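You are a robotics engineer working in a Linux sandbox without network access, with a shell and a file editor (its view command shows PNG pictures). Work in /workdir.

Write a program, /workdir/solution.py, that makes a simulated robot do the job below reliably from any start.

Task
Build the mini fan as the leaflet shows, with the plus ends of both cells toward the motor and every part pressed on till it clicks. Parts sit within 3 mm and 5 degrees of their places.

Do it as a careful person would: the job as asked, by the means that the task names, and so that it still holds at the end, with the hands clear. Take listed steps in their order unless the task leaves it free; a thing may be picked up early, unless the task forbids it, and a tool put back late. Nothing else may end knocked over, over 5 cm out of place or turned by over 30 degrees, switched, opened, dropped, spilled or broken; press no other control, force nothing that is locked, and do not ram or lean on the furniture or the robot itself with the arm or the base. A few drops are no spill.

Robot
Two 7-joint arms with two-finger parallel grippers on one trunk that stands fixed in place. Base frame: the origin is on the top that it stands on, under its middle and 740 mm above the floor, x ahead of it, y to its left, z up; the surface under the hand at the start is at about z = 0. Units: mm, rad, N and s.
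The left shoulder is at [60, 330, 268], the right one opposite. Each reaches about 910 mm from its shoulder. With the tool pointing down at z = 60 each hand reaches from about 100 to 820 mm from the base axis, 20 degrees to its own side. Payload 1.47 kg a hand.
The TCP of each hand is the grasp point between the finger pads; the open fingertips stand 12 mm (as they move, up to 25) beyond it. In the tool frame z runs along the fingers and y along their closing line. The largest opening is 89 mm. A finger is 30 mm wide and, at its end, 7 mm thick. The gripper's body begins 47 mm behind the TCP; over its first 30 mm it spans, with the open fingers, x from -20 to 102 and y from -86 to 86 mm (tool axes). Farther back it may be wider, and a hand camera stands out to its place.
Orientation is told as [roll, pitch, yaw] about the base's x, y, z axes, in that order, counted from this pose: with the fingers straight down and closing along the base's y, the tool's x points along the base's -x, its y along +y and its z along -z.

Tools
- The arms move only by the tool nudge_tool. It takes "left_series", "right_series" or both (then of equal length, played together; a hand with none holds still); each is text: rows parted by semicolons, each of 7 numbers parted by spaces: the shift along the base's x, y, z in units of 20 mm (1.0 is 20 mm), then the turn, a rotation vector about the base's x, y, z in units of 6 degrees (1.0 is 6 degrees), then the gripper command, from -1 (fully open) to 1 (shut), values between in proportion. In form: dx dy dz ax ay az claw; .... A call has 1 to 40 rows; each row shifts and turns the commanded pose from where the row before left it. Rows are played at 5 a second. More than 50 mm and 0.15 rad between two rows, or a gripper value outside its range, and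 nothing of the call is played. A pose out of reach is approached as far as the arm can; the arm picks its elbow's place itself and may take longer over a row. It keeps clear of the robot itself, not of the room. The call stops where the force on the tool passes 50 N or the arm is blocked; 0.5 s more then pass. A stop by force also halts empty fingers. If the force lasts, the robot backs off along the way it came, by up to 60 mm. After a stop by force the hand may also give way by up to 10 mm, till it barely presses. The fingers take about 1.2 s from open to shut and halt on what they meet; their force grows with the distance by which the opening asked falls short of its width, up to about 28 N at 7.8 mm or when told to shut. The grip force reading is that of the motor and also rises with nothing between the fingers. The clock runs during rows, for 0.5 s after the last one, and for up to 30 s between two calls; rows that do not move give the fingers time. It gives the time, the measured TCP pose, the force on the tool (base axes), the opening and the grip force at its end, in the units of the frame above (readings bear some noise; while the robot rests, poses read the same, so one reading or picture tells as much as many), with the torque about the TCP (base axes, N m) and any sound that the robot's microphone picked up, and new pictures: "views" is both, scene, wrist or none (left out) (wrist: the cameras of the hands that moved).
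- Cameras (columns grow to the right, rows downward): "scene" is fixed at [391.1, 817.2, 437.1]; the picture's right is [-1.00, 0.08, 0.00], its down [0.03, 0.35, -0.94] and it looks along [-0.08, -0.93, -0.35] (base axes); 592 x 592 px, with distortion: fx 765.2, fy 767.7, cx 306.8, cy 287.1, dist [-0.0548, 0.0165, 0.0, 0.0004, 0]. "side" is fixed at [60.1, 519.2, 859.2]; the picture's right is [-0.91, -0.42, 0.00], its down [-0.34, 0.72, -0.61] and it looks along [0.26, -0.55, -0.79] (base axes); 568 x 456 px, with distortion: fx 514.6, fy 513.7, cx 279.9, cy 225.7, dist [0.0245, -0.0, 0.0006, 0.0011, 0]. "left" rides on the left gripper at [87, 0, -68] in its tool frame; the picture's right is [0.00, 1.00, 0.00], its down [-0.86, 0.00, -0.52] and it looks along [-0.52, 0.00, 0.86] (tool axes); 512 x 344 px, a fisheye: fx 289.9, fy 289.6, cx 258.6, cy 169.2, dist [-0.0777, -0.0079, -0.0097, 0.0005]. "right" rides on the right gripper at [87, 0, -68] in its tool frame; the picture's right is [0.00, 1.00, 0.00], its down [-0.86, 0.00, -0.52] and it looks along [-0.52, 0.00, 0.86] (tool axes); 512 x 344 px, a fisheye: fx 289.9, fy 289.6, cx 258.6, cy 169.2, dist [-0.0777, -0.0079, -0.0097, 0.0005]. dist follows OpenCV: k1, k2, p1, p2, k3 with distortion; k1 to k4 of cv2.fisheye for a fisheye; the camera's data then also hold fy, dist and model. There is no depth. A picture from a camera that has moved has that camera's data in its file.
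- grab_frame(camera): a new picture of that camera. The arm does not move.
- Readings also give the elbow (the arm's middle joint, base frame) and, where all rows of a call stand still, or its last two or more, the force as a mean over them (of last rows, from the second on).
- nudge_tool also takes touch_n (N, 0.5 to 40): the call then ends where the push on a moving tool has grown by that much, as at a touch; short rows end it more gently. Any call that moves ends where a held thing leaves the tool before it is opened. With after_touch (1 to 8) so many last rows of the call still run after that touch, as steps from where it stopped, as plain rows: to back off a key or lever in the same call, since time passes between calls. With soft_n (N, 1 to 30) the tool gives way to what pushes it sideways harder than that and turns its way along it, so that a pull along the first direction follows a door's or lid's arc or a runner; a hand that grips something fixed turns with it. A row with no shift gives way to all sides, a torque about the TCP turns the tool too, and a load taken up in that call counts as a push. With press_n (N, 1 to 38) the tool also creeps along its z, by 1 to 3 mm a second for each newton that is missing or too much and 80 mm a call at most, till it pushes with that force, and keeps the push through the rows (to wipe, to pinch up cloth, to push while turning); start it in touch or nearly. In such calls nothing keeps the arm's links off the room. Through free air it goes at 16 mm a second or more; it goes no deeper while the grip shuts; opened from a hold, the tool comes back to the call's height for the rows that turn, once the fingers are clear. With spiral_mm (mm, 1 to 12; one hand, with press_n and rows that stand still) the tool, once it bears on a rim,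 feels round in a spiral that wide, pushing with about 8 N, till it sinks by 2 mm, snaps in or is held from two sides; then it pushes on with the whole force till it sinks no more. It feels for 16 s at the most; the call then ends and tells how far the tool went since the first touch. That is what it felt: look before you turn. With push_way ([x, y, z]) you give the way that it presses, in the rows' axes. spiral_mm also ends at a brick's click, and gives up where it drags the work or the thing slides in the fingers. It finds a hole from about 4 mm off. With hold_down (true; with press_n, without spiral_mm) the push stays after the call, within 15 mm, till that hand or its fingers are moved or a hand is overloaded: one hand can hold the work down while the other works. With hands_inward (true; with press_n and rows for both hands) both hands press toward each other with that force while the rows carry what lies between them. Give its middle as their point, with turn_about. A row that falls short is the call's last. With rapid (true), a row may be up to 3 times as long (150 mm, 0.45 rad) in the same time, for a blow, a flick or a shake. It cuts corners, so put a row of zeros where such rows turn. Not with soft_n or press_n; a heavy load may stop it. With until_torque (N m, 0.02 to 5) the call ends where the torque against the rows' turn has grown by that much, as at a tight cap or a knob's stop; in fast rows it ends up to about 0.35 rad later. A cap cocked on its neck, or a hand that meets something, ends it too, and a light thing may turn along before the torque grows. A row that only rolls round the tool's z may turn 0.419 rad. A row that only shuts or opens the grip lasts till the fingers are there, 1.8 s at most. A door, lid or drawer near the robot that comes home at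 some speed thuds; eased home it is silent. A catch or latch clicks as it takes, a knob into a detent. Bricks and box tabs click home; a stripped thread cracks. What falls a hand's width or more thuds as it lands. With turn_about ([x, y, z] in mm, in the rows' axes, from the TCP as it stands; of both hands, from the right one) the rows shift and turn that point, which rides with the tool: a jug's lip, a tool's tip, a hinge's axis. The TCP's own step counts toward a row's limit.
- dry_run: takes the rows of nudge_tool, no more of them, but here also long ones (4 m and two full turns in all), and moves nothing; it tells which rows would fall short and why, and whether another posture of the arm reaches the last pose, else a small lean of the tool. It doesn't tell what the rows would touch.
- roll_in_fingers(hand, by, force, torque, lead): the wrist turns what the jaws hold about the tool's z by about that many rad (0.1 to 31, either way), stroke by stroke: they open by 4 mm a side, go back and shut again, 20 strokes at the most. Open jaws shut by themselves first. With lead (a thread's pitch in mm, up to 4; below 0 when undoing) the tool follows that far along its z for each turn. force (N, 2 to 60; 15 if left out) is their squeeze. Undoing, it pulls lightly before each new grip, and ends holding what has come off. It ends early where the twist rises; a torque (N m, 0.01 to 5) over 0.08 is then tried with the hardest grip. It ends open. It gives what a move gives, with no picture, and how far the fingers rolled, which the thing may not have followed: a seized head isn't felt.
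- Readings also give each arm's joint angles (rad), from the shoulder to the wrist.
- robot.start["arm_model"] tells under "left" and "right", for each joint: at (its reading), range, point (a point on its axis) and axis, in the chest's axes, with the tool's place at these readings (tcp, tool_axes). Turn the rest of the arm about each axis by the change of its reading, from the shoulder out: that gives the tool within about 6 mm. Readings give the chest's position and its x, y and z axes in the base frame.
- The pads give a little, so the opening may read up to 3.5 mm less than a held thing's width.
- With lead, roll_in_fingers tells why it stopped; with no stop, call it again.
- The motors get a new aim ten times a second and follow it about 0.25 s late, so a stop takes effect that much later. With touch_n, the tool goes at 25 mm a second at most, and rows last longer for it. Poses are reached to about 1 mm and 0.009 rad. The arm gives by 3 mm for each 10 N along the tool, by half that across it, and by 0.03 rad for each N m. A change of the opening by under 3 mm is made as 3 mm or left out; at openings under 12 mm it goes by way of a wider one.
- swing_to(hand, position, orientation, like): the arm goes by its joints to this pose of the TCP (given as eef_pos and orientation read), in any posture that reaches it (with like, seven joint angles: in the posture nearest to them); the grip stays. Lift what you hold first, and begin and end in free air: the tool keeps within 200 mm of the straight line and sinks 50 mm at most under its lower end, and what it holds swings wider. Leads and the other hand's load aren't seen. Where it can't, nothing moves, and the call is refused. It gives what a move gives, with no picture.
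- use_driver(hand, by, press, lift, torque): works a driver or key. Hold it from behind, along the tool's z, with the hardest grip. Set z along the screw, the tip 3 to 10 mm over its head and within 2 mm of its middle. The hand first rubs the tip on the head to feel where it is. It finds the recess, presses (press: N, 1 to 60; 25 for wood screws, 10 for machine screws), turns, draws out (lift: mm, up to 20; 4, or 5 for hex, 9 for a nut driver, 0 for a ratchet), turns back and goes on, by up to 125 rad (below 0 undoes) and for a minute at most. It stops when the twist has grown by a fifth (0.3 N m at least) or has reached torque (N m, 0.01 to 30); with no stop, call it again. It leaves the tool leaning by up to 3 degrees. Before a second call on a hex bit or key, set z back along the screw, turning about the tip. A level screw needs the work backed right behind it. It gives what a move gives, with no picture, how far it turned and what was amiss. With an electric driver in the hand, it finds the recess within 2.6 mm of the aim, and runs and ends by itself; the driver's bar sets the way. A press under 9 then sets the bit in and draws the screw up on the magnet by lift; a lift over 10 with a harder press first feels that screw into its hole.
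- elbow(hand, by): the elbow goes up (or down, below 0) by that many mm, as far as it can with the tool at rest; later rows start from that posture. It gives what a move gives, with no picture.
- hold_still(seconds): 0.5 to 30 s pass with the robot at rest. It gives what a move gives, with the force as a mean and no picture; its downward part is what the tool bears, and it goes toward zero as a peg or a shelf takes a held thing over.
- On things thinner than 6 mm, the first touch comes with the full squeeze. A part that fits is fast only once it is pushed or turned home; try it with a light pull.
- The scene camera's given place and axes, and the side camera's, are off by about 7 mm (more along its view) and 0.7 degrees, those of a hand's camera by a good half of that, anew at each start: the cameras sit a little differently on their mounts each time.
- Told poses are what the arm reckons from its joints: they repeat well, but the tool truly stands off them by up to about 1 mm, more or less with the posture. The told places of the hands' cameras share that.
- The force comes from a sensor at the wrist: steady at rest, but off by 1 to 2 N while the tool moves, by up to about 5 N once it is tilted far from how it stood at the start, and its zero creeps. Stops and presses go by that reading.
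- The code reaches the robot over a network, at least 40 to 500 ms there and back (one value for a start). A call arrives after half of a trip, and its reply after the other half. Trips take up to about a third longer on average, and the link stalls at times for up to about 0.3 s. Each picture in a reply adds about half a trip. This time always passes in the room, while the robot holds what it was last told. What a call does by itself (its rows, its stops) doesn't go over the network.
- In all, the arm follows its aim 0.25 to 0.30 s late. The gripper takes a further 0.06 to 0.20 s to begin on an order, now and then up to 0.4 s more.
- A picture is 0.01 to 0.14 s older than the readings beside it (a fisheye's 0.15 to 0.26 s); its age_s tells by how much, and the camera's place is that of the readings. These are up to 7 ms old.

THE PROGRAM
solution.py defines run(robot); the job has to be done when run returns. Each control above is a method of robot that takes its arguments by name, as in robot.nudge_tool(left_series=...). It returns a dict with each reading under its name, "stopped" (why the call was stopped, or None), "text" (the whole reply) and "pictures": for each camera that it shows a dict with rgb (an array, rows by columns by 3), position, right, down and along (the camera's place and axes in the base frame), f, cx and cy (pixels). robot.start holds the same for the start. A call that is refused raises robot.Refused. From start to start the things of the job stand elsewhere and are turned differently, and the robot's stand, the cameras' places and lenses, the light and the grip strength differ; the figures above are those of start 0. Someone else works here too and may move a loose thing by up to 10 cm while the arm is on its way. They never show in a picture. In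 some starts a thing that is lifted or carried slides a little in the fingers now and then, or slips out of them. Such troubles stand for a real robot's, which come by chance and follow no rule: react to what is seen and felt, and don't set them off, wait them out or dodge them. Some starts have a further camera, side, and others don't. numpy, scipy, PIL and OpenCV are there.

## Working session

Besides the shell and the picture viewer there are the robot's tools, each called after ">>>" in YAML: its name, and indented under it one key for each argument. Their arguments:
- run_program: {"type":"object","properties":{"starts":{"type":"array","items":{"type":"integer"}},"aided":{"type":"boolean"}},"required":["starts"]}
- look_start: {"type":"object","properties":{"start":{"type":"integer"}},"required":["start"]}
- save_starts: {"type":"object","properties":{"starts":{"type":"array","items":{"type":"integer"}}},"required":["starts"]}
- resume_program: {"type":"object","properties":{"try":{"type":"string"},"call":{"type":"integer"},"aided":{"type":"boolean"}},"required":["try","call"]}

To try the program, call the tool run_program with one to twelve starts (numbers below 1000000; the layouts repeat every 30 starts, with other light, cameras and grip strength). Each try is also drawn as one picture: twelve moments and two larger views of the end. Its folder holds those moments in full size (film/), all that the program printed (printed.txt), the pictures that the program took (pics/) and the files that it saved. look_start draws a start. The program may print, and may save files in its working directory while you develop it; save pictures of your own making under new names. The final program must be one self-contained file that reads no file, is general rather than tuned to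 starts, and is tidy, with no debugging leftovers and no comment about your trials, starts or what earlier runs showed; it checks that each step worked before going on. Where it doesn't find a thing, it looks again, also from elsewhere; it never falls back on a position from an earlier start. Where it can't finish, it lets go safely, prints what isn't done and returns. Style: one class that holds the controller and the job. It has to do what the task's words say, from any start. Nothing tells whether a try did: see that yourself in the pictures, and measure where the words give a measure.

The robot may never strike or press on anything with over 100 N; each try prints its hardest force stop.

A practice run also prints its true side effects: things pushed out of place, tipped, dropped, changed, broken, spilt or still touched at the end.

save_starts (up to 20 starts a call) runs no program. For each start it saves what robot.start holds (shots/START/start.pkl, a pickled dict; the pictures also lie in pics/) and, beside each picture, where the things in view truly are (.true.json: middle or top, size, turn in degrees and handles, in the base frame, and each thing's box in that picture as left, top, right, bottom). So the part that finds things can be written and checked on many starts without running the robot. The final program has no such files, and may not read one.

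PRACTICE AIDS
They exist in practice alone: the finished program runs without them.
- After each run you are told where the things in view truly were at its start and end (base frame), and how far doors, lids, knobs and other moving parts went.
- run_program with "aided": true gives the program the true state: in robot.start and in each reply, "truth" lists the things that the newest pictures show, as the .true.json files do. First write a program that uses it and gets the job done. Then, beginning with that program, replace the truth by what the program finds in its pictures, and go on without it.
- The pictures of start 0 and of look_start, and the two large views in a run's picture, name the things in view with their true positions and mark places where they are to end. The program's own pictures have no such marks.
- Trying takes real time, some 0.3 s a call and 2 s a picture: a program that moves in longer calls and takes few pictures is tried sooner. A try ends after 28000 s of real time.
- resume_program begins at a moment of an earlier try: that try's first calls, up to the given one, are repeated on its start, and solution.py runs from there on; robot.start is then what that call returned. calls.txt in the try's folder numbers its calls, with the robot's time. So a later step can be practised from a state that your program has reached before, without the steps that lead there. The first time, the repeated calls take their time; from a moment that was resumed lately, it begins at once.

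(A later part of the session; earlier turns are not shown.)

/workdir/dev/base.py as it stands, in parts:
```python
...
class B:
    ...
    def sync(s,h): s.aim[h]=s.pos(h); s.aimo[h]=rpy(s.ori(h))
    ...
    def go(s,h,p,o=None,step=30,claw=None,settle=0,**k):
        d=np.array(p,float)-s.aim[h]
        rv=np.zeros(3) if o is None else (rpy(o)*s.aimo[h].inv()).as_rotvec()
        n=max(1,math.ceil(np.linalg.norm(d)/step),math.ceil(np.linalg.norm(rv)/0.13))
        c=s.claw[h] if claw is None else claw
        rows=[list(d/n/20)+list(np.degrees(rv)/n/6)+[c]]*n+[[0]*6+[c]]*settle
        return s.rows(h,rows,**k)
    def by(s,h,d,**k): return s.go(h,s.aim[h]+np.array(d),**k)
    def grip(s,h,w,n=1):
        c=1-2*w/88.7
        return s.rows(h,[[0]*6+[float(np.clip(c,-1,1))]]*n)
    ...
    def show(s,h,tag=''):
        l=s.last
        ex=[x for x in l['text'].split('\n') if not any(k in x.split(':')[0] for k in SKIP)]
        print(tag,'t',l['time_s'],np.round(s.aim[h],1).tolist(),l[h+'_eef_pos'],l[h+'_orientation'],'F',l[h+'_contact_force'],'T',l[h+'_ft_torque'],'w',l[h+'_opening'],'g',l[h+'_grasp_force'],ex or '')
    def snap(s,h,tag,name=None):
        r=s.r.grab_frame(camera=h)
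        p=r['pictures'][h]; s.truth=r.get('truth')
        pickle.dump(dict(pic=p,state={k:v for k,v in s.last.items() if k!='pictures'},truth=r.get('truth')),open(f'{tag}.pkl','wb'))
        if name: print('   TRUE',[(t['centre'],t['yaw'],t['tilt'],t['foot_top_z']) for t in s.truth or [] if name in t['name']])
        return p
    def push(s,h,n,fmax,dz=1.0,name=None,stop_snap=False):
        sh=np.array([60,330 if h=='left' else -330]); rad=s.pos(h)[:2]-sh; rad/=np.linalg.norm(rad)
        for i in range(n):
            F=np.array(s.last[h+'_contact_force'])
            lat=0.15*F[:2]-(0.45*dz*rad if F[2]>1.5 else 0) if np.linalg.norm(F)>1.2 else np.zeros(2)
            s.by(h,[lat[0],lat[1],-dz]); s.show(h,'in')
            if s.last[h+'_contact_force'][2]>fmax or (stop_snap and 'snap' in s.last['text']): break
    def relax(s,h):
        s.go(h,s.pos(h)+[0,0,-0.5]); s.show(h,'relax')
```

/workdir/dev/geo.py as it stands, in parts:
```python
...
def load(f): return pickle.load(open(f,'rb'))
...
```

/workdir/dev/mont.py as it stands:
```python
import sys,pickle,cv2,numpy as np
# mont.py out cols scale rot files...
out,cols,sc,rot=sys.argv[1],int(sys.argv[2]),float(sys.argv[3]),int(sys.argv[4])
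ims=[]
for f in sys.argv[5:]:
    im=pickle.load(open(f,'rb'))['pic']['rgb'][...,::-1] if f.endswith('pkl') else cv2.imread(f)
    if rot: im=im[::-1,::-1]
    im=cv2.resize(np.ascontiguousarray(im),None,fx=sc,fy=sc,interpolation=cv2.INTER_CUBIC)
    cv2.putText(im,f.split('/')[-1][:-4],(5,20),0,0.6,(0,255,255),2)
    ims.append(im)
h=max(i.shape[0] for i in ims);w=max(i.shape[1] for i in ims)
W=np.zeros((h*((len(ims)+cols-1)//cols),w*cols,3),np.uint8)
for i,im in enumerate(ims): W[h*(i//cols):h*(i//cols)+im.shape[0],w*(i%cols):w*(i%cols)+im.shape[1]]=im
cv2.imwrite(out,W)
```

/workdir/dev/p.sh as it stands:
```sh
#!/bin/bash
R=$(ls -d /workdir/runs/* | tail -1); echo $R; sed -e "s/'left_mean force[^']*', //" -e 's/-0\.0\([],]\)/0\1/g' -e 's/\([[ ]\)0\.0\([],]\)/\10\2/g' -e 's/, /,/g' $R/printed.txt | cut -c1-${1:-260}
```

View /workdir/runs/010_start0/film.png

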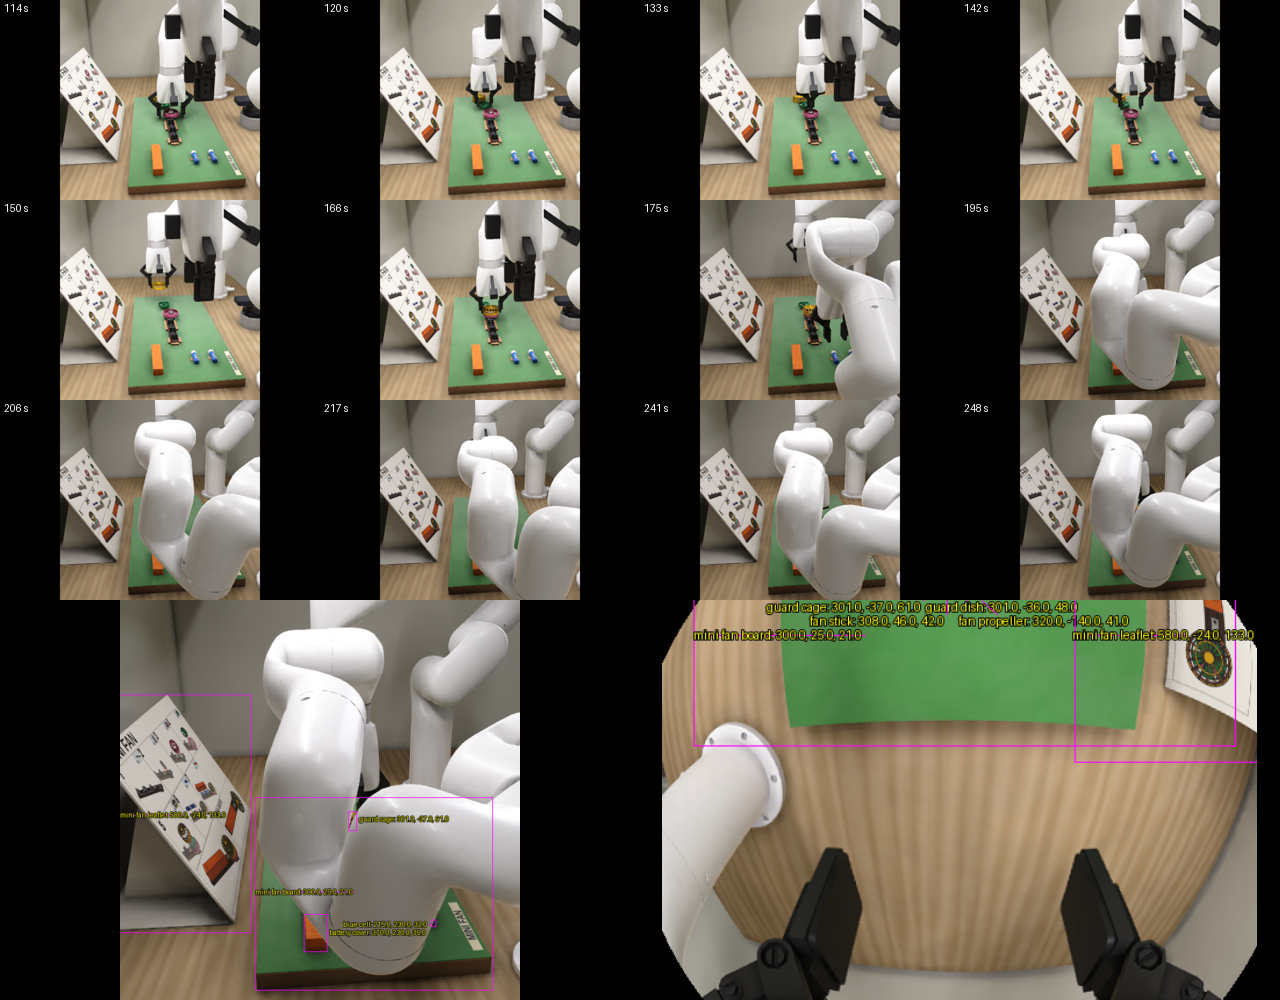

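View /workdir/runs/009_start0/film.png

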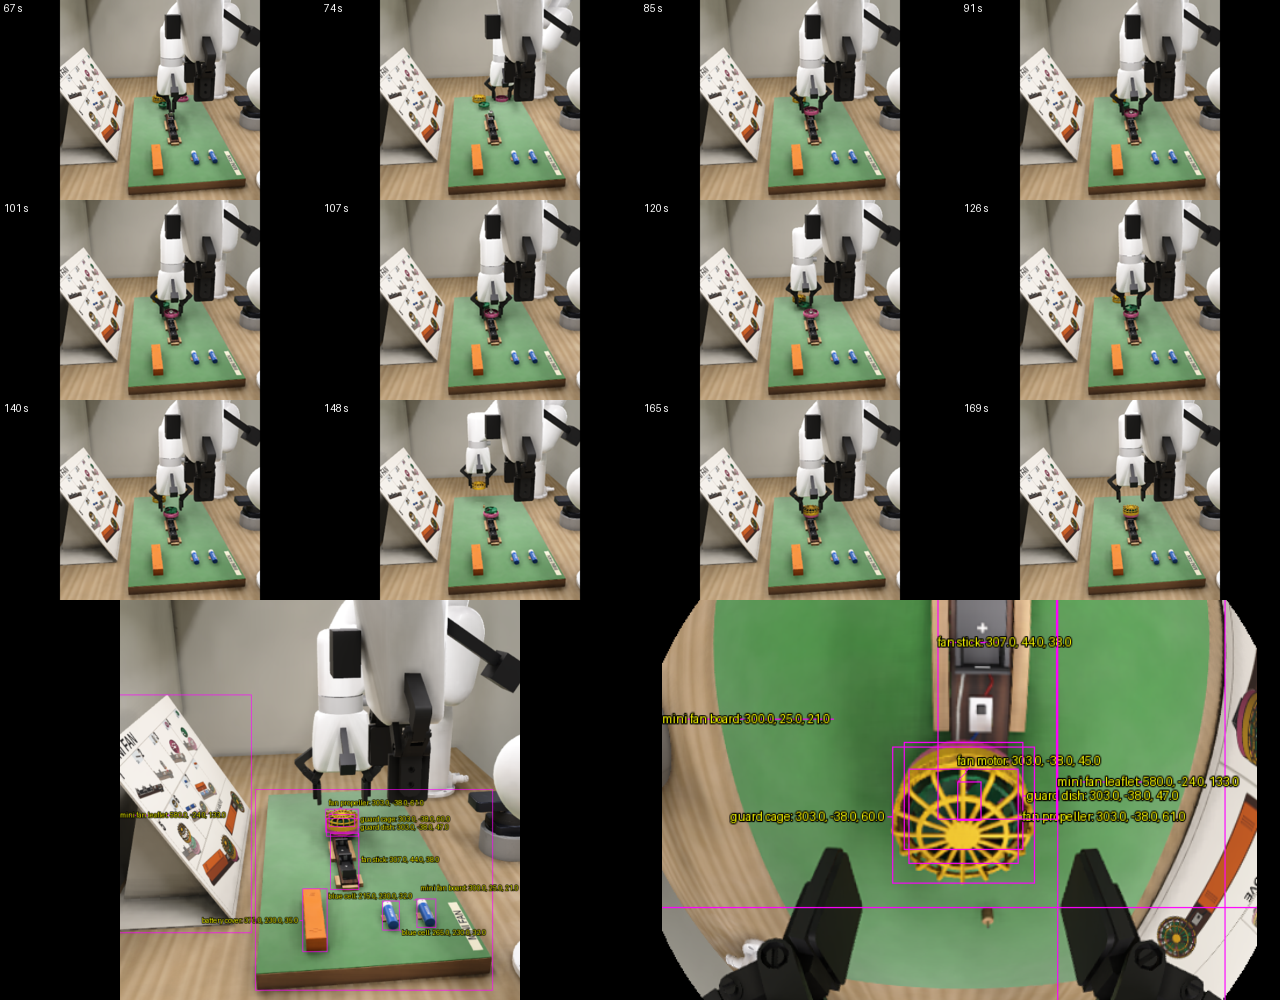

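```bash
cd /workdir; cat dev/base.py > solution.py; cat >> solution.py <<'EOF'
def run(robot):
    b=B(robot)
    b.go('right',[300,-280,260])
    h='left'
    b.last=robot.swing_to(hand=h,position=[330,280,280],orientation=[0,0,Q],like=[-0.2,-0.3,0,1.3,0,1.6,-1.8]); b.sync(h); b.show(h,'swing'); print(b.last['left_joint angles'],b.last['left_elbow'])
    for k,(x,yb) in enumerate([(265,50.5),(215,106.5)]):
        t='ab'[k]
        b.go(h,[x,230,110],[0,0,Q],claw=0.2); b.show(h,'above'); print(b.last['left_joint angles'],b.last['left_elbow'])
        b.go(h,[x,230,54],step=15); b.show(h,'down'); b.snap(h,t+'0','cell')
        b.grip(h,0); b.show(h,'grip'); b.snap(h,t+'1','cell')
        b.by(h,[0,0,50]); b.show(h,'lift')
        b.go(h,[310,yb,104]); b.show(h,'over'); print(b.last['left_joint angles'],b.last['left_elbow'])
        b.go(h,[310,yb,85]); b.show(h,'over'); b.snap(h,t+'3','cell')
        b.go(h,[310,yb,60],step=3,touch_n=3); b.show(h,'over')
        b.push(h,20,26,stop_snap=True)
        b.snap(h,t+'4','cell')
        b.relax(h)
        b.grip(h,26); b.show(h,'open')
        b.by(h,[0,0,40]); b.show(h,'lift'); b.snap(h,t+'5','cell')
    b.go(h,[370,230,110],[0,0,Q],claw=-0.1); b.show(h,'above')
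    b.go(h,[370,230,56],step=15); b.show(h,'down'); b.snap(h,'c0','cover')
    b.grip(h,0); b.show(h,'grip'); b.snap(h,'c1','cover')
    b.by(h,[0,0,50]); b.show(h,'lift')
    b.go(h,[310,78.5,106]); b.show(h,'over')
    b.go(h,[310,78.5,88]); b.show(h,'over'); b.snap(h,'c3','cover')
    b.go(h,[310,78.5,55],step=3,touch_n=3); b.show(h,'over')
    b.push(h,20,26,stop_snap=True)
    b.snap(h,'c4','cover')
    b.relax(h)
    b.grip(h,42); b.show(h,'open')
    b.by(h,[0,0,40]); b.show(h,'lift'); b.snap(h,'c5','cover')
EOF
cat shots/0/pics/*scene*.true.json | python3 -c "
import json,sys
d=json.load(sys.stdin)
for t in (d if isinstance(d,list) else d.get('things',d)): print(t)
" | cut -c1-400
```

```text
{'name': 'fan motor', 'centre': [230.0, -145.0, 42.0], 'size': [20.0, 15.0, 34.0], 'yaw': -90.0, 'tilt': 0, 'foot_top_z': [25.0, 59.0], 'box': [366, 291, 379, 317]}
{'name': 'guard dish', 'centre': [235.0, -220.0, 31.0], 'size': [58.0, 58.0, 12.0], 'yaw': -90.0, 'tilt': 0, 'foot_top_z': [25.0, 37.0], 'box': [341, 281, 380, 303]}
{'name': 'fan propeller', 'centre': [320.0, -140.0, 41.0], 'size': [46.0, 46.0, 11.0], 'yaw': -90.0, 'tilt': 0, 'foot_top_z': [35.0, 46.0], 'box': [291, 301, 325, 318]}
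{'name': 'guard cage', 'centre': [335.0, -220.0, 36.0], 'size': [59.0, 59.0, 22.0], 'yaw': -90.0, 'tilt': 0, 'foot_top_z': [25.0, 47.0], 'box': [273, 279, 314, 306]}
{'name': 'blue cell', 'centre': [215.0, 230.0, 32.0], 'size': [50.0, 14.0, 14.0], 'yaw': -90.0, 'tilt': 2, 'foot_top_z': [25.0, 39.0], 'box': [439, 442, 467, 484]}
{'name': 'blue cell', 'centre': [265.0, 230.0, 32.0], 'size': [50.0, 14.0, 14.0], 'yaw': -90.0, 'tilt': 2, 'foot_top_z': [25.0, 39.0], 'box': [388, 445, 413, 488]}
{'name': 'battery cover', 'centre': [370.0, 230.0, 35.0], 'size': [118.0, 26.0, 20.0], 'yaw': -90.0, 'tilt': 0, 'foot_top_z': [25.0, 45.0], 'box': [270, 427, 306, 520]}
{'name': 'mini fan leaflet', 'centre': [580.0, -24.0, 133.0], 'size': [420.0, 193.0, 265.0], 'yaw': -90.0, 'tilt': 0, 'foot_top_z': [0.0, 265.0], 'box': [-4, 142, 194, 492]}
{'name': 'fan stick', 'centre': [307.0, 45.0, 38.0], 'size': [200.0, 31.0, 26.0], 'yaw': -90.0, 'tilt': 0, 'foot_top_z': [25.0, 51.0], 'box': [311, 334, 353, 428]}
{'name': 'mini fan board', 'centre': [300.0, 25.0, 21.0], 'size': [600.0, 290.0, 41.0], 'yaw': -90.0, 'tilt': 0, 'foot_top_z': [0.0, 41.0], 'box': [201, 280, 551, 577]}
```

>>> run_program:
  starts: [0]
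  aided: true

```text
start 0: the program ran to its end; ended at 86 s after 84 calls; force stops 0; side effects: none; picture: runs/011_start0/film.png
truly, at the start (base frame, mm): fan motor middle [230.0, -145.0, 42.0], turned -90.0 degrees; guard dish middle [235.0, -220.0, 31.0], turned -90.0 degrees; fan propeller middle [320.0, -140.0, 41.0], turned -90.0 degrees; guard cage middle [335.0, -220.0, 36.0], turned -90.0 degrees; blue cell middle [215.0, 230.0, 32.0], turned -90.0 degrees; blue cell middle [265.0, 230.0, 32.0], turned -90.0 degrees; battery cover middle [370.0, 230.0, 35.0], turned -90.0 degrees; mini fan leaflet middle [580.0, -24.0, 133.0], turned -90.0 degrees; fan stick middle [307.0, 45.0, 38.0], turned -90.0 degrees; mini fan board middle [300.0, 25.0, 21.0], turned -90.0 degrees
truly, at the end (base frame, mm): fan motor middle [230.0, -145.0, 42.0], turned -90.0 degrees; guard dish middle [235.0, -220.0, 31.0], turned -90.0 degrees; fan propeller middle [320.0, -140.0, 41.0], turned -90.0 degrees; guard cage middle [335.0, -220.0, 36.0], turned -90.0 degrees; blue cell middle [311.0, 51.0, 44.0], turned -90.0 degrees; battery cover middle [311.0, 78.0, 46.0], turned -90.0 degrees; fan stick middle [308.0, 45.0, 38.0], turned -90.0 degrees; mini fan board middle [300.0, 25.0, 21.0], turned -90.0 degrees; mini fan leaflet middle [580.0, -24.0, 133.0], turned -90.0 degrees
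5.5 g 27.8 
in t 70.7 [309.6, 79.1, 75.0] [309.9, 79.4, 74.9] [-0.002, 0.002, -1.571] F [0.2, -0.2, -0.2] T [0.04, 0.04, 0.0] w 25.5 g 28.6 
in t 71.5 [309.6, 79.1, 74.0] [309.6, 78.9, 74.1] [-0.002, 0.002, -1.573] F [0.1, -0.2, -0.2] T [0.03, 0.02, 0.0] w 25.5 g 28.0 
in t 72.4 [309.6, 79.1, 73.0] [309.9, 78.9, 73.0] [0.0, 0.002, -1.573] F [0.2, 0.1, 0.0] T [0.0, 0.02, 0.0] w 25.5 g 28.1 
in t 73.2 [309.6, 79.1, 72.0] [309.8, 79.3, 71.8] [-0.002, 0.002, -1.573] F [-0.1, 0.2, -0.4] T [-0.02, 0.0, 0.01] w 25.5 g 28.0 
in t 74.0 [309.6, 79.1, 71.0] [309.7, 79.4, 71.7] [-0.002, 0.002, -1.571] F [0.0, 0.2, -0.2] T [-0.02, 0.01, 0.0] w 25.5 g 27.7 
in t 74.8 [309.6, 79.1, 70.0] [309.8, 79.2, 70.3] [-0.002, 0.002, -1.571] F [0.1, 0.1, -0.2] T [0.0, 0.02, 0.0] w 25.5 g 28.1 
in t 75.7 [309.6, 79.1, 69.0] [309.8, 79.4, 69.3] [-0.002, 0.002, -1.571] F [0.2, -0.1, -0.2] T [0.03, 0.04, 0.01] w 25.5 g 27.9 
in t 76.5 [309.6, 79.1, 68.0] [309.6, 79.2, 68.3] [-0.002, 0.002, -1.573] F [0.1, -0.2, -0.2] T [0.03, 0.02, 0.0] w 25.5 g 28.1 
in t 77.3 [309.6, 79.1, 67.0] [309.6, 79.4, 67.4] [-0.002, 0.0, -1.571] F [0.2, -0.1, 0.3] T [0.01, 0.01, 0.0] w 25.5 g 27.9 
in t 78.2 [309.6, 79.1, 66.0] [309.7, 79.2, 67.3] [-0.002, 0.002, -1.571] F [-0.8, 1.3, 3.6] T [0.02, 0.03, 0.0] w 25.5 g 28.4 
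in t 79.0 [309.2, 79.6, 65.0] [309.9, 79.1, 67.3] [-0.002, 0.002, -1.571] F [-1.8, 2.5, 7.2] T [0.06, 0.07, -0.01] w 25.5 g 27.8 
in t 79.8 [308.6, 80.3, 64.0] [310.0, 79.1, 67.2] [0.0, 0.0, -1.571] F [-1.1, 1.8, 9.1] T [0.07, 0.05, 0.0] w 25.5 g 28.1 
in t 80.6 [308.1, 80.9, 63.0] [309.9, 79.1, 67.2] [0.0, 0.0, -1.571] F [0.0, 0.5, 10.4] T [0.09, 0.07, 0.0] w 25.5 g 28.2 
in t 81.5 [307.8, 81.3, 62.0] [310.0, 79.1, 67.1] [0.0, 0.0, -1.571] F [-1.0, 1.7, 13.8] T [0.11, 0.09, 0.0] w 25.5 g 28.0 
in t 82.3 [307.3, 81.9, 61.0] [309.9, 79.1, 67.1] [0.002, -0.002, -1.57] F [-0.1, 0.4, 15.3] T [0.17, 0.07, 0.0] w 25.5 g 27.8 
   TRUE [([311.0, 78.0, 46.0], -90.0, 0, [36.0, 56.0])]
relax t 83.2 [309.9, 79.1, 66.6] [309.9, 79.0, 67.4] [0.0, 0.002, -1.571] F [-0.1, -0.1, 1.1] T [0.02, 0.03, 0.0] w 25.5 g 27.8 
open t 84.5 [309.9, 79.1, 66.6] [309.9, 79.1, 67.3] [-0.002, 0.0, -1.573] F [0.2, -0.2, 0.1] T [0.03, 0.03, 0.0] w 41.5 g 0.0 ['left_mean force: [0.12, -0.14, 0.23]', 'right_mean force: [-0.05, -0.43, 0.01]']
lift t 85.5 [309.9, 79.1, 106.6] [310.4, 79.2, 106.9] [0.0, -0.002, -1.571] F [0.4, -0.1, -0.3] T [0.02, 0.05, 0.0] w 41.5 g 0.0 
   TRUE [([311.0, 78.0, 46.0], -90.0, 0, [36.0, 56.0])]
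```

```bash
cd /workdir; dev/p.sh 210; cd runs/011_start0; python3 ../../dev/mont.py ../../m1.png 3 1.0 1 a0.pkl a1.pkl a3.pkl a4.pkl a5.pkl b5.pkl c1.pkl c3.pkl c5.pkl
```

```text
/workdir/runs/011_start0
swing t 6.6 [329.6,279.9,279.8] [329.6,279.9,279.8] [0.002,0.002,-1.569] F [-0.2,0.2,0] T [-0.04,-0.03,0] w 88.7 g 0.1 
[-1.613,-1.646,0.698,2.36,0.92,2.201,0.557] [105.9,36.1,286.0]
above t 9.4 [265.0,230.0,110.0] [265.2,230.1,109.6] [-0.005,0.001,-1.567] F [0.1,0.1,-0.1] T [0,0.02,0] w 36.0 g 0.1 
[-0.555,-1.311,1.07,2.918,1.026,1.428,1.218] [-151.1,145.0,368.1]
down t 11.5 [265.0,230.0,54.0] [265.3,230.6,53.2] [-0.005,0.001,-1.567] F [-0.2,-0.1,0.2] T [0.02,-0.02,0] w 36.0 g 0.0 
   TRUE [([215.0,230.0,32.0],-90.0,2,[25.0,39.0]),([265.0,230.0,32.0],-90.0,2,[25.0,39.0])]
grip t 13.1 [265.0,230.0,54.0] [264.9,230.6,53.2] [-0.007,0.002,-1.569] F [-1.7,0.1,0.2] T [0,0.06,0] w 13.9 g 28.1 ['right_mean force: [-0.25,-0.55,-0.04]']
   TRUE [([215.0,230.0,32.0],-90.0,2,[25.0,39.0]),([265.0,230.0,32.0],-90.0,1,[25.0,39.0])]
lift t 14.2 [265.0,230.0,104.0] [265.7,230.3,104.4] [-0.003,0,-1.569] F [0.4,0.2,-0.4] T [-0.02,0.05,0] w 13.9 g 27.8 
over t 17.1 [310.0,50.5,104.0] [310.1,51.5,103.4] [-0.002,0,-1.569] F [-0.1,-0.1,-0.1] T [0.01,0,0] w 13.9 g 27.7 
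[-0.271,-0.239,1.122,2.55,0.33,0.726,2.161] [27.0,272.1,558.2]
over t 18.7 [310.0,50.5,85.0] [310.8,51.7,85.2] [-0.002,0,-1.569] F [0.1,0,-0.1] T [0,0.02,0] w 13.9 g 27.4 
   TRUE [([215.0,230.0,32.0],-90.0,2,[25.0,39.0]),([311.0,51.0,65.0],-90.0,5,[57.0,72.0])]
over t 20.9 [310.9,51.4,70.3] [310.9,51.4,70.3] [-0.003,0,-1.569] F [0.1,-0.1,-0.7] T [0.01,0.02,0] w 13.9 g 27.9 ["stopped in row 7 (left hand): the force on the tool changed by as much as was asked; the comma
in t 21.7 [310.9,51.4,69.3] [310.8,51.0,69.1] [-0.003,0,-1.571] F [-0.1,0,-0.8] T [0.01,-0.01,0] w 13.9 g 27.7 
in t 22.6 [310.9,51.4,68.3] [310.6,51.1,67.9] [-0.003,0,-1.571] F [-0.1,0,-0.5] T [0.04,0,0] w 13.9 g 27.8 
in t 23.6 [310.9,51.4,67.3] [310.5,51.0,67.5] [-0.003,0,-1.569] F [0,0.1,0.2] T [0.1,0.01,0.01] w 13.9 g 27.8 
in t 24.4 [310.9,51.4,66.3] [310.8,51.2,67.1] [-0.003,0,-1.569] F [-1.9,1.7,4.0] T [0.01,0.03,0.04] w 13.9 g 27.8 
in t 25.2 [310.3,52.0,65.3] [310.5,51.0,66.4] [-0.002,-0.002,-1.571] F [-1.0,0.5,5.0] T [0.01,0,0.01] w 13.9 g 27.9 
in t 26.0 [309.9,52.4,64.3] [310.4,51.0,65.9] [0,-0.002,-1.571] F [-0.9,0.3,4.9] T [0.01,0.04,0.01] w 13.9 g 28.0 
in t 26.8 [309.4,52.8,63.3] [310.4,51.0,64.5] [0,0,-1.571] F [-1.5,0.9,6.5] T [0.13,0.02,0] w 13.9 g 28.2 ['heard: snap']
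   TRUE [([215.0,230.0,32.0],-90.0,2,[25.0,39.0]),([311.0,51.0,44.0],-90.0,5,[36.0,52.0])]
relax t 27.8 [310.4,51.0,64.0] [310.5,50.9,64.4] [-0.004,0.002,-1.571] F [-2.7,2.3,6.2] T [0.05,0.04,0.03] w 13.9 g 27.8 
open t 30.0 [310.4,51.0,64.0] [310.4,51.0,64.4] [-0.004,0,-1.571] F [-0.1,-0.1,0] T [0.03,-0.01,0] w 25.8 g 0.1 ['right_mean force: [-0.22,-0.56,-0.04]']
lift t 31.0 [310.4,51.0,104.0] [310.2,51.1,103.7] [-0.002,0,-1.569] F [0.1,0,-0.1] T [0,0.02,0] w 25.8 g 0.1 
   TRUE [([215.0,230.0,32.0],-90.0,2,[25.0,39.0]),([311.0,51.0,44.0],-90.0,5,[36.0,52.0])]
above t 33.1 [215.0,230.0,110.0] [214.7,229.6,110.1] [0,-0.005,-1.571] F [-0.2,-0.5,0.4] T [0.07,-0.01,0] w 36.0 g 0.1 
[0.166,-1.14,0.536,3.115,0.536,1.161,1.751] [-188.0,344.0,432.1]
down t 35.3 [215.0,230.0,54.0] [215.1,230.0,53.9] [-0.003,0,-1.571] F [0.3,-0.3,0.1] T [0.03,0.04,0] w 36.0 g 0.0 
   TRUE [([215.0,230.0,32.0],-90.0,2,[25.0,39.0]),([311.0,51.0,44.0],-90.0,5,[36.0,52.0])]
grip t 36.9 [215.0,230.0,54.0] [214.7,229.7,53.8] [-0.003,0,-1.571] F [-0.4,-0.1,0.2] T [0.02,0.04,0] w 13.9 g 28.4 ['right_mean force: [-0.03,-0.42,0.04]']
   TRUE [([215.0,230.0,32.0],-90.0,2,[25.0,40.0]),([311.0,51.0,44.0],-90.0,5,[36.0,52.0])]
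lift t 38.0 [215.0,230.0,104.0] [214.8,229.9,104.5] [-0.002,0,-1.571] F [0.3,-0.2,-0.3] T [0.03,0.04,0] w 13.9 g 28.2 
over t 40.6 [310.0,106.5,104.0] [308.9,107.0,103.9] [0.003,-0.004,-1.573] F [0,0,-0.5] T [0,0.01,0] w 13.9 g 28.0 
[1.861,-0.571,-1.164,2.653,-0.707,0.867,2.834] [146.0,451.0,526.3]
over t 42.3 [310.0,106.5,85.0] [309.3,106.1,85.2] [0.003,-0.004,-1.573] F [0.1,0,-0.3] T [0,0.02,0] w 13.9 g 28.2 
   TRUE [([310.0,106.0,64.0],-90.0,2,[56.0,71.0]),([311.0,51.0,44.0],-90.0,5,[36.0,52.0])]
over t 44.1 [309.2,105.8,74.0] [309.2,105.8,74.0] [0.002,-0.002,-1.573] F [-0.1,0.5,0.5] T [0.01,0.03,-0.01] w 13.9 g 28.1 ["stopped in row 6 (left hand): the force on the tool changed by as much as was asked; 
in t 45.0 [309.2,105.8,73.0] [309.7,105.8,73.9] [0.002,-0.004,-1.573] F [-0.7,1.6,3.0] T [-0.01,0.04,-0.02] w 13.9 g 27.3 
in t 45.8 [308.8,106.3,72.0] [308.8,106.9,71.9] [0.003,-0.002,-1.571] F [0.3,0.6,0.7] T [0.01,0.02,0] w 13.9 g 28.1 
in t 46.6 [308.8,106.3,71.0] [308.7,106.8,71.9] [0.003,-0.002,-1.571] F [0.3,0.3,0.2] T [0.04,0.03,0] w 13.9 g 28.3 
in t 47.4 [308.8,106.3,70.0] [309.2,106.9,71.0] [0.003,-0.002,-1.573] F [-0.1,0.8,2.6] T [0,0.01,0] w 13.9 g 27.4 
in t 48.2 [308.4,106.8,69.0] [309.0,107.0,70.4] [0.003,-0.004,-1.571] F [1.1,1.1,4.3] T [0.03,0,0] w 13.9 g 27.2 
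in t 49.1 [308.2,107.2,68.0] [309.0,107.0,70.2] [0.005,-0.005,-1.573] F [0.7,-0.9,4.6] T [0.01,0,0] w 13.9 g 28.0 
in t 49.9 [308.0,107.4,67.0] [309.1,106.8,69.5] [0.005,-0.005,-1.573] F [0.6,-0.3,6.0] T [-0.03,0.02,0] w 13.9 g 28.1 
in t 50.7 [307.8,107.6,66.0] [309.3,107.0,68.4] [0.005,-0.005,-1.573] F [0.7,-0.3,5.0] T [-0.01,0,0] w 13.9 g 28.0 
in t 51.5 [307.5,107.9,65.0] [309.0,107.0,67.1] [0.005,-0.005,-1.573] F [0.9,-0.1,4.7] T [0.01,0.02,0.01] w 13.9 g 28.1 
in t 52.4 [307.3,108.2,64.0] [308.8,106.9,66.4] [0.005,-0.005,-1.571] F [2.2,-0.2,4.9] T [0.02,-0.01,0.02] w 13.9 g 28.0 ['heard: snap']
   TRUE [([309.0,107.0,45.0],-90.0,3,[37.0,53.0]),([310.0,51.0,44.0],-90.0,5,[36.0,52.0])]
relax t 53.3 [308.8,106.9,65.9] [308.6,107.0,66.4] [0.002,-0.005,-1.573] F [0.7,0.4,0.5] T [-0.06,0.02,-0.02] w 13.9 g 27.6 
open t 54.3 [308.8,106.9,65.9] [308.6,107.0,66.4] [0.002,-0.005,-1.573] F [0.2,0,-0.1] T [0.01,0.04,-0.01] w 25.8 g 0.0 ['right_mean force: [-0.04,-0.43,-0.03]']
lift t 55.4 [308.8,106.9,105.9] [309.4,107.4,106.9] [0.005,-0.007,-1.573] F [0.1,-0.4,0.2] T [0.05,0.02,0] w 25.8 g 0.0 
   TRUE [([309.0,107.0,45.0],-90.0,2,[37.0,52.0]),([310.0,51.0,44.0],-90.0,5,[36.0,52.0])]
above t 57.1 [370.0,230.0,110.0] [370.0,230.6,109.8] [0.002,-0.003,-1.572] F [0.1,-0.2,-0.1] T [0.03,0.02,0] w 49.3 g 0.0 
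down t 58.5 [370.0,230.0,56.0] [369.6,230.4,55.7] [-0.002,0.002,-1.573] F [0.1,0,0.2] T [0.02,0.02,0] w 49.3 g 0.1 
   TRUE [([370.0,230.0,35.0],-90.0,0,[25.0,45.0])]
grip t 60.3 [370.0,230.0,56.0] [369.6,230.4,55.9] [-0.002,0.002,-1.573] F [0.3,-0.2,0.3] T [0.04,0.04,0] w 25.5 g 27.7 ['right_mean force: [-0.06,-0.43,-0.02]']
   TRUE [([370.0,230.0,35.0],-90.0,0,[25.0,45.0])]
lift t 61.6 [370.0,230.0,106.0] [370.5,230.2,106.8] [0,0,-1.571] F [0.3,0.1,-0.3] T [0,0.04,0] w 25.5 g 27.7 
over t 63.4 [310.0,78.5,106.0] [309.9,78.9,106.3] [0,0.002,-1.571] F [0.4,0.2,-0.1] T [-0.03,0.04,0] w 25.5 g 28.2 
over t 64.2 [310.0,78.5,88.0] [310.0,78.8,88.0] [-0.002,0.002,-1.571] F [0.3,-0.1,-0.2] T [0.02,0.05,0] w 25.5 g 28.2 
   TRUE [([311.0,79.0,67.0],-90.0,0,[57.0,77.0])]
over t 65.8 [309.6,79.1,81.0] [309.6,79.1,81.0] [-0.002,0.002,-1.571] F [0.2,0,-0.3] T [0,0.03,0] w 25.5 g 28.0 ["stopped in row 4 (left hand): the force on the tool changed by as much as was asked; the command
in t 66.6 [309.6,79.1,80.0] [309.8,78.8,79.9] [-0.002,0.002,-1.571] F [0.1,-0.1,-0.3] T [0.01,0.01,0] w 25.5 g 28.1 
in t 67.4 [309.6,79.1,79.0] [309.6,78.7,79.0] [-0.002,0.002,-1.573] F [0.2,-0.4,-0.3] T [0.06,0.04,0.01] w 25.5 g 27.7 
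in t 68.3 [309.6,79.1,78.0] [309.6,78.9,79.0] [-0.002,0.002,-1.571] F [0.3,-0.2,-0.3] T [0.04,0.05,0] w 25.5 g 28.4 
in t 69.1 [309.6,79.1,77.0] [309.8,78.9,77.3] [-0.002,0.002,-1.571] F [0.1,-0.1,-0.1] T [0.02,0.02,0.01] w 25.5 g 27.8 
in t 69.9 [309.6,79.1,76.0] [309.9,79.0,76.4] [-0.002,0.002,-1.571] F [0.2,-0.1,0] T [0.03,0.03,0.01] w 25.5 g 27.8 
in t 70.7 [309.6,79.1,75.0] [309.9,79.4,74.9] [-0.002,0.002,-1.571] F [0.2,-0.2,-0.2] T [0.04,0.04,0] w 25.5 g 28.6 
in t 71.5 [309.6,79.1,74.0] [309.6,78.9,74.1] [-0.002,0.002,-1.573] F [0.1,-0.2,-0.2] T [0.03,0.02,0] w 25.5 g 28.0 
in t 72.4 [309.6,79.1,73.0] [309.9,78.9,73.0] [0,0.002,-1.573] F [0.2,0.1,0] T [0,0.02,0] w 25.5 g 28.1 
in t 73.2 [309.6,79.1,72.0] [309.8,79.3,71.8] [-0.002,0.002,-1.573] F [-0.1,0.2,-0.4] T [-0.02,0,0.01] w 25.5 g 28.0 
in t 74.0 [309.6,79.1,71.0] [309.7,79.4,71.7] [-0.002,0.002,-1.571] F [0,0.2,-0.2] T [-0.02,0.01,0] w 25.5 g 27.7 
in t 74.8 [309.6,79.1,70.0] [309.8,79.2,70.3] [-0.002,0.002,-1.571] F [0.1,0.1,-0.2] T [0,0.02,0] w 25.5 g 28.1 
in t 75.7 [309.6,79.1,69.0] [309.8,79.4,69.3] [-0.002,0.002,-1.571] F [0.2,-0.1,-0.2] T [0.03,0.04,0.01] w 25.5 g 27.9 
in t 76.5 [309.6,79.1,68.0] [309.6,79.2,68.3] [-0.002,0.002,-1.573] F [0.1,-0.2,-0.2] T [0.03,0.02,0] w 25.5 g 28.1 
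in t 77.3 [309.6,79.1,67.0] [309.6,79.4,67.4] [-0.002,0,-1.571] F [0.2,-0.1,0.3] T [0.01,0.01,0] w 25.5 g 27.9 
in t 78.2 [309.6,79.1,66.0] [309.7,79.2,67.3] [-0.002,0.002,-1.571] F [-0.8,1.3,3.6] T [0.02,0.03,0] w 25.5 g 28.4 
in t 79.0 [309.2,79.6,65.0] [309.9,79.1,67.3] [-0.002,0.002,-1.571] F [-1.8,2.5,7.2] T [0.06,0.07,-0.01] w 25.5 g 27.8 
in t 79.8 [308.6,80.3,64.0] [310.0,79.1,67.2] [0,0,-1.571] F [-1.1,1.8,9.1] T [0.07,0.05,0] w 25.5 g 28.1 
in t 80.6 [308.1,80.9,63.0] [309.9,79.1,67.2] [0,0,-1.571] F [0,0.5,10.4] T [0.09,0.07,0] w 25.5 g 28.2 
in t 81.5 [307.8,81.3,62.0] [310.0,79.1,67.1] [0,0,-1.571] F [-1.0,1.7,13.8] T [0.11,0.09,0] w 25.5 g 28.0 
in t 82.3 [307.3,81.9,61.0] [309.9,79.1,67.1] [0.002,-0.002,-1.57] F [-0.1,0.4,15.3] T [0.17,0.07,0] w 25.5 g 27.8 
   TRUE [([311.0,78.0,46.0],-90.0,0,[36.0,56.0])]
relax t 83.2 [309.9,79.1,66.6] [309.9,79.0,67.4] [0,0.002,-1.571] F [-0.1,-0.1,1.1] T [0.02,0.03,0] w 25.5 g 27.8 
open t 84.5 [309.9,79.1,66.6] [309.9,79.1,67.3] [-0.002,0,-1.573] F [0.2,-0.2,0.1] T [0.03,0.03,0] w 41.5 g 0.0 ['right_mean force: [-0.05,-0.43,0.01]']
lift t 85.5 [309.9,79.1,106.6] [310.4,79.2,106.9] [0,-0.002,-1.571] F [0.4,-0.1,-0.3] T [0.02,0.05,0] w 41.5 g 0.0 
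   TRUE [([311.0,78.0,46.0],-90.0,0,[36.0,56.0])]
```

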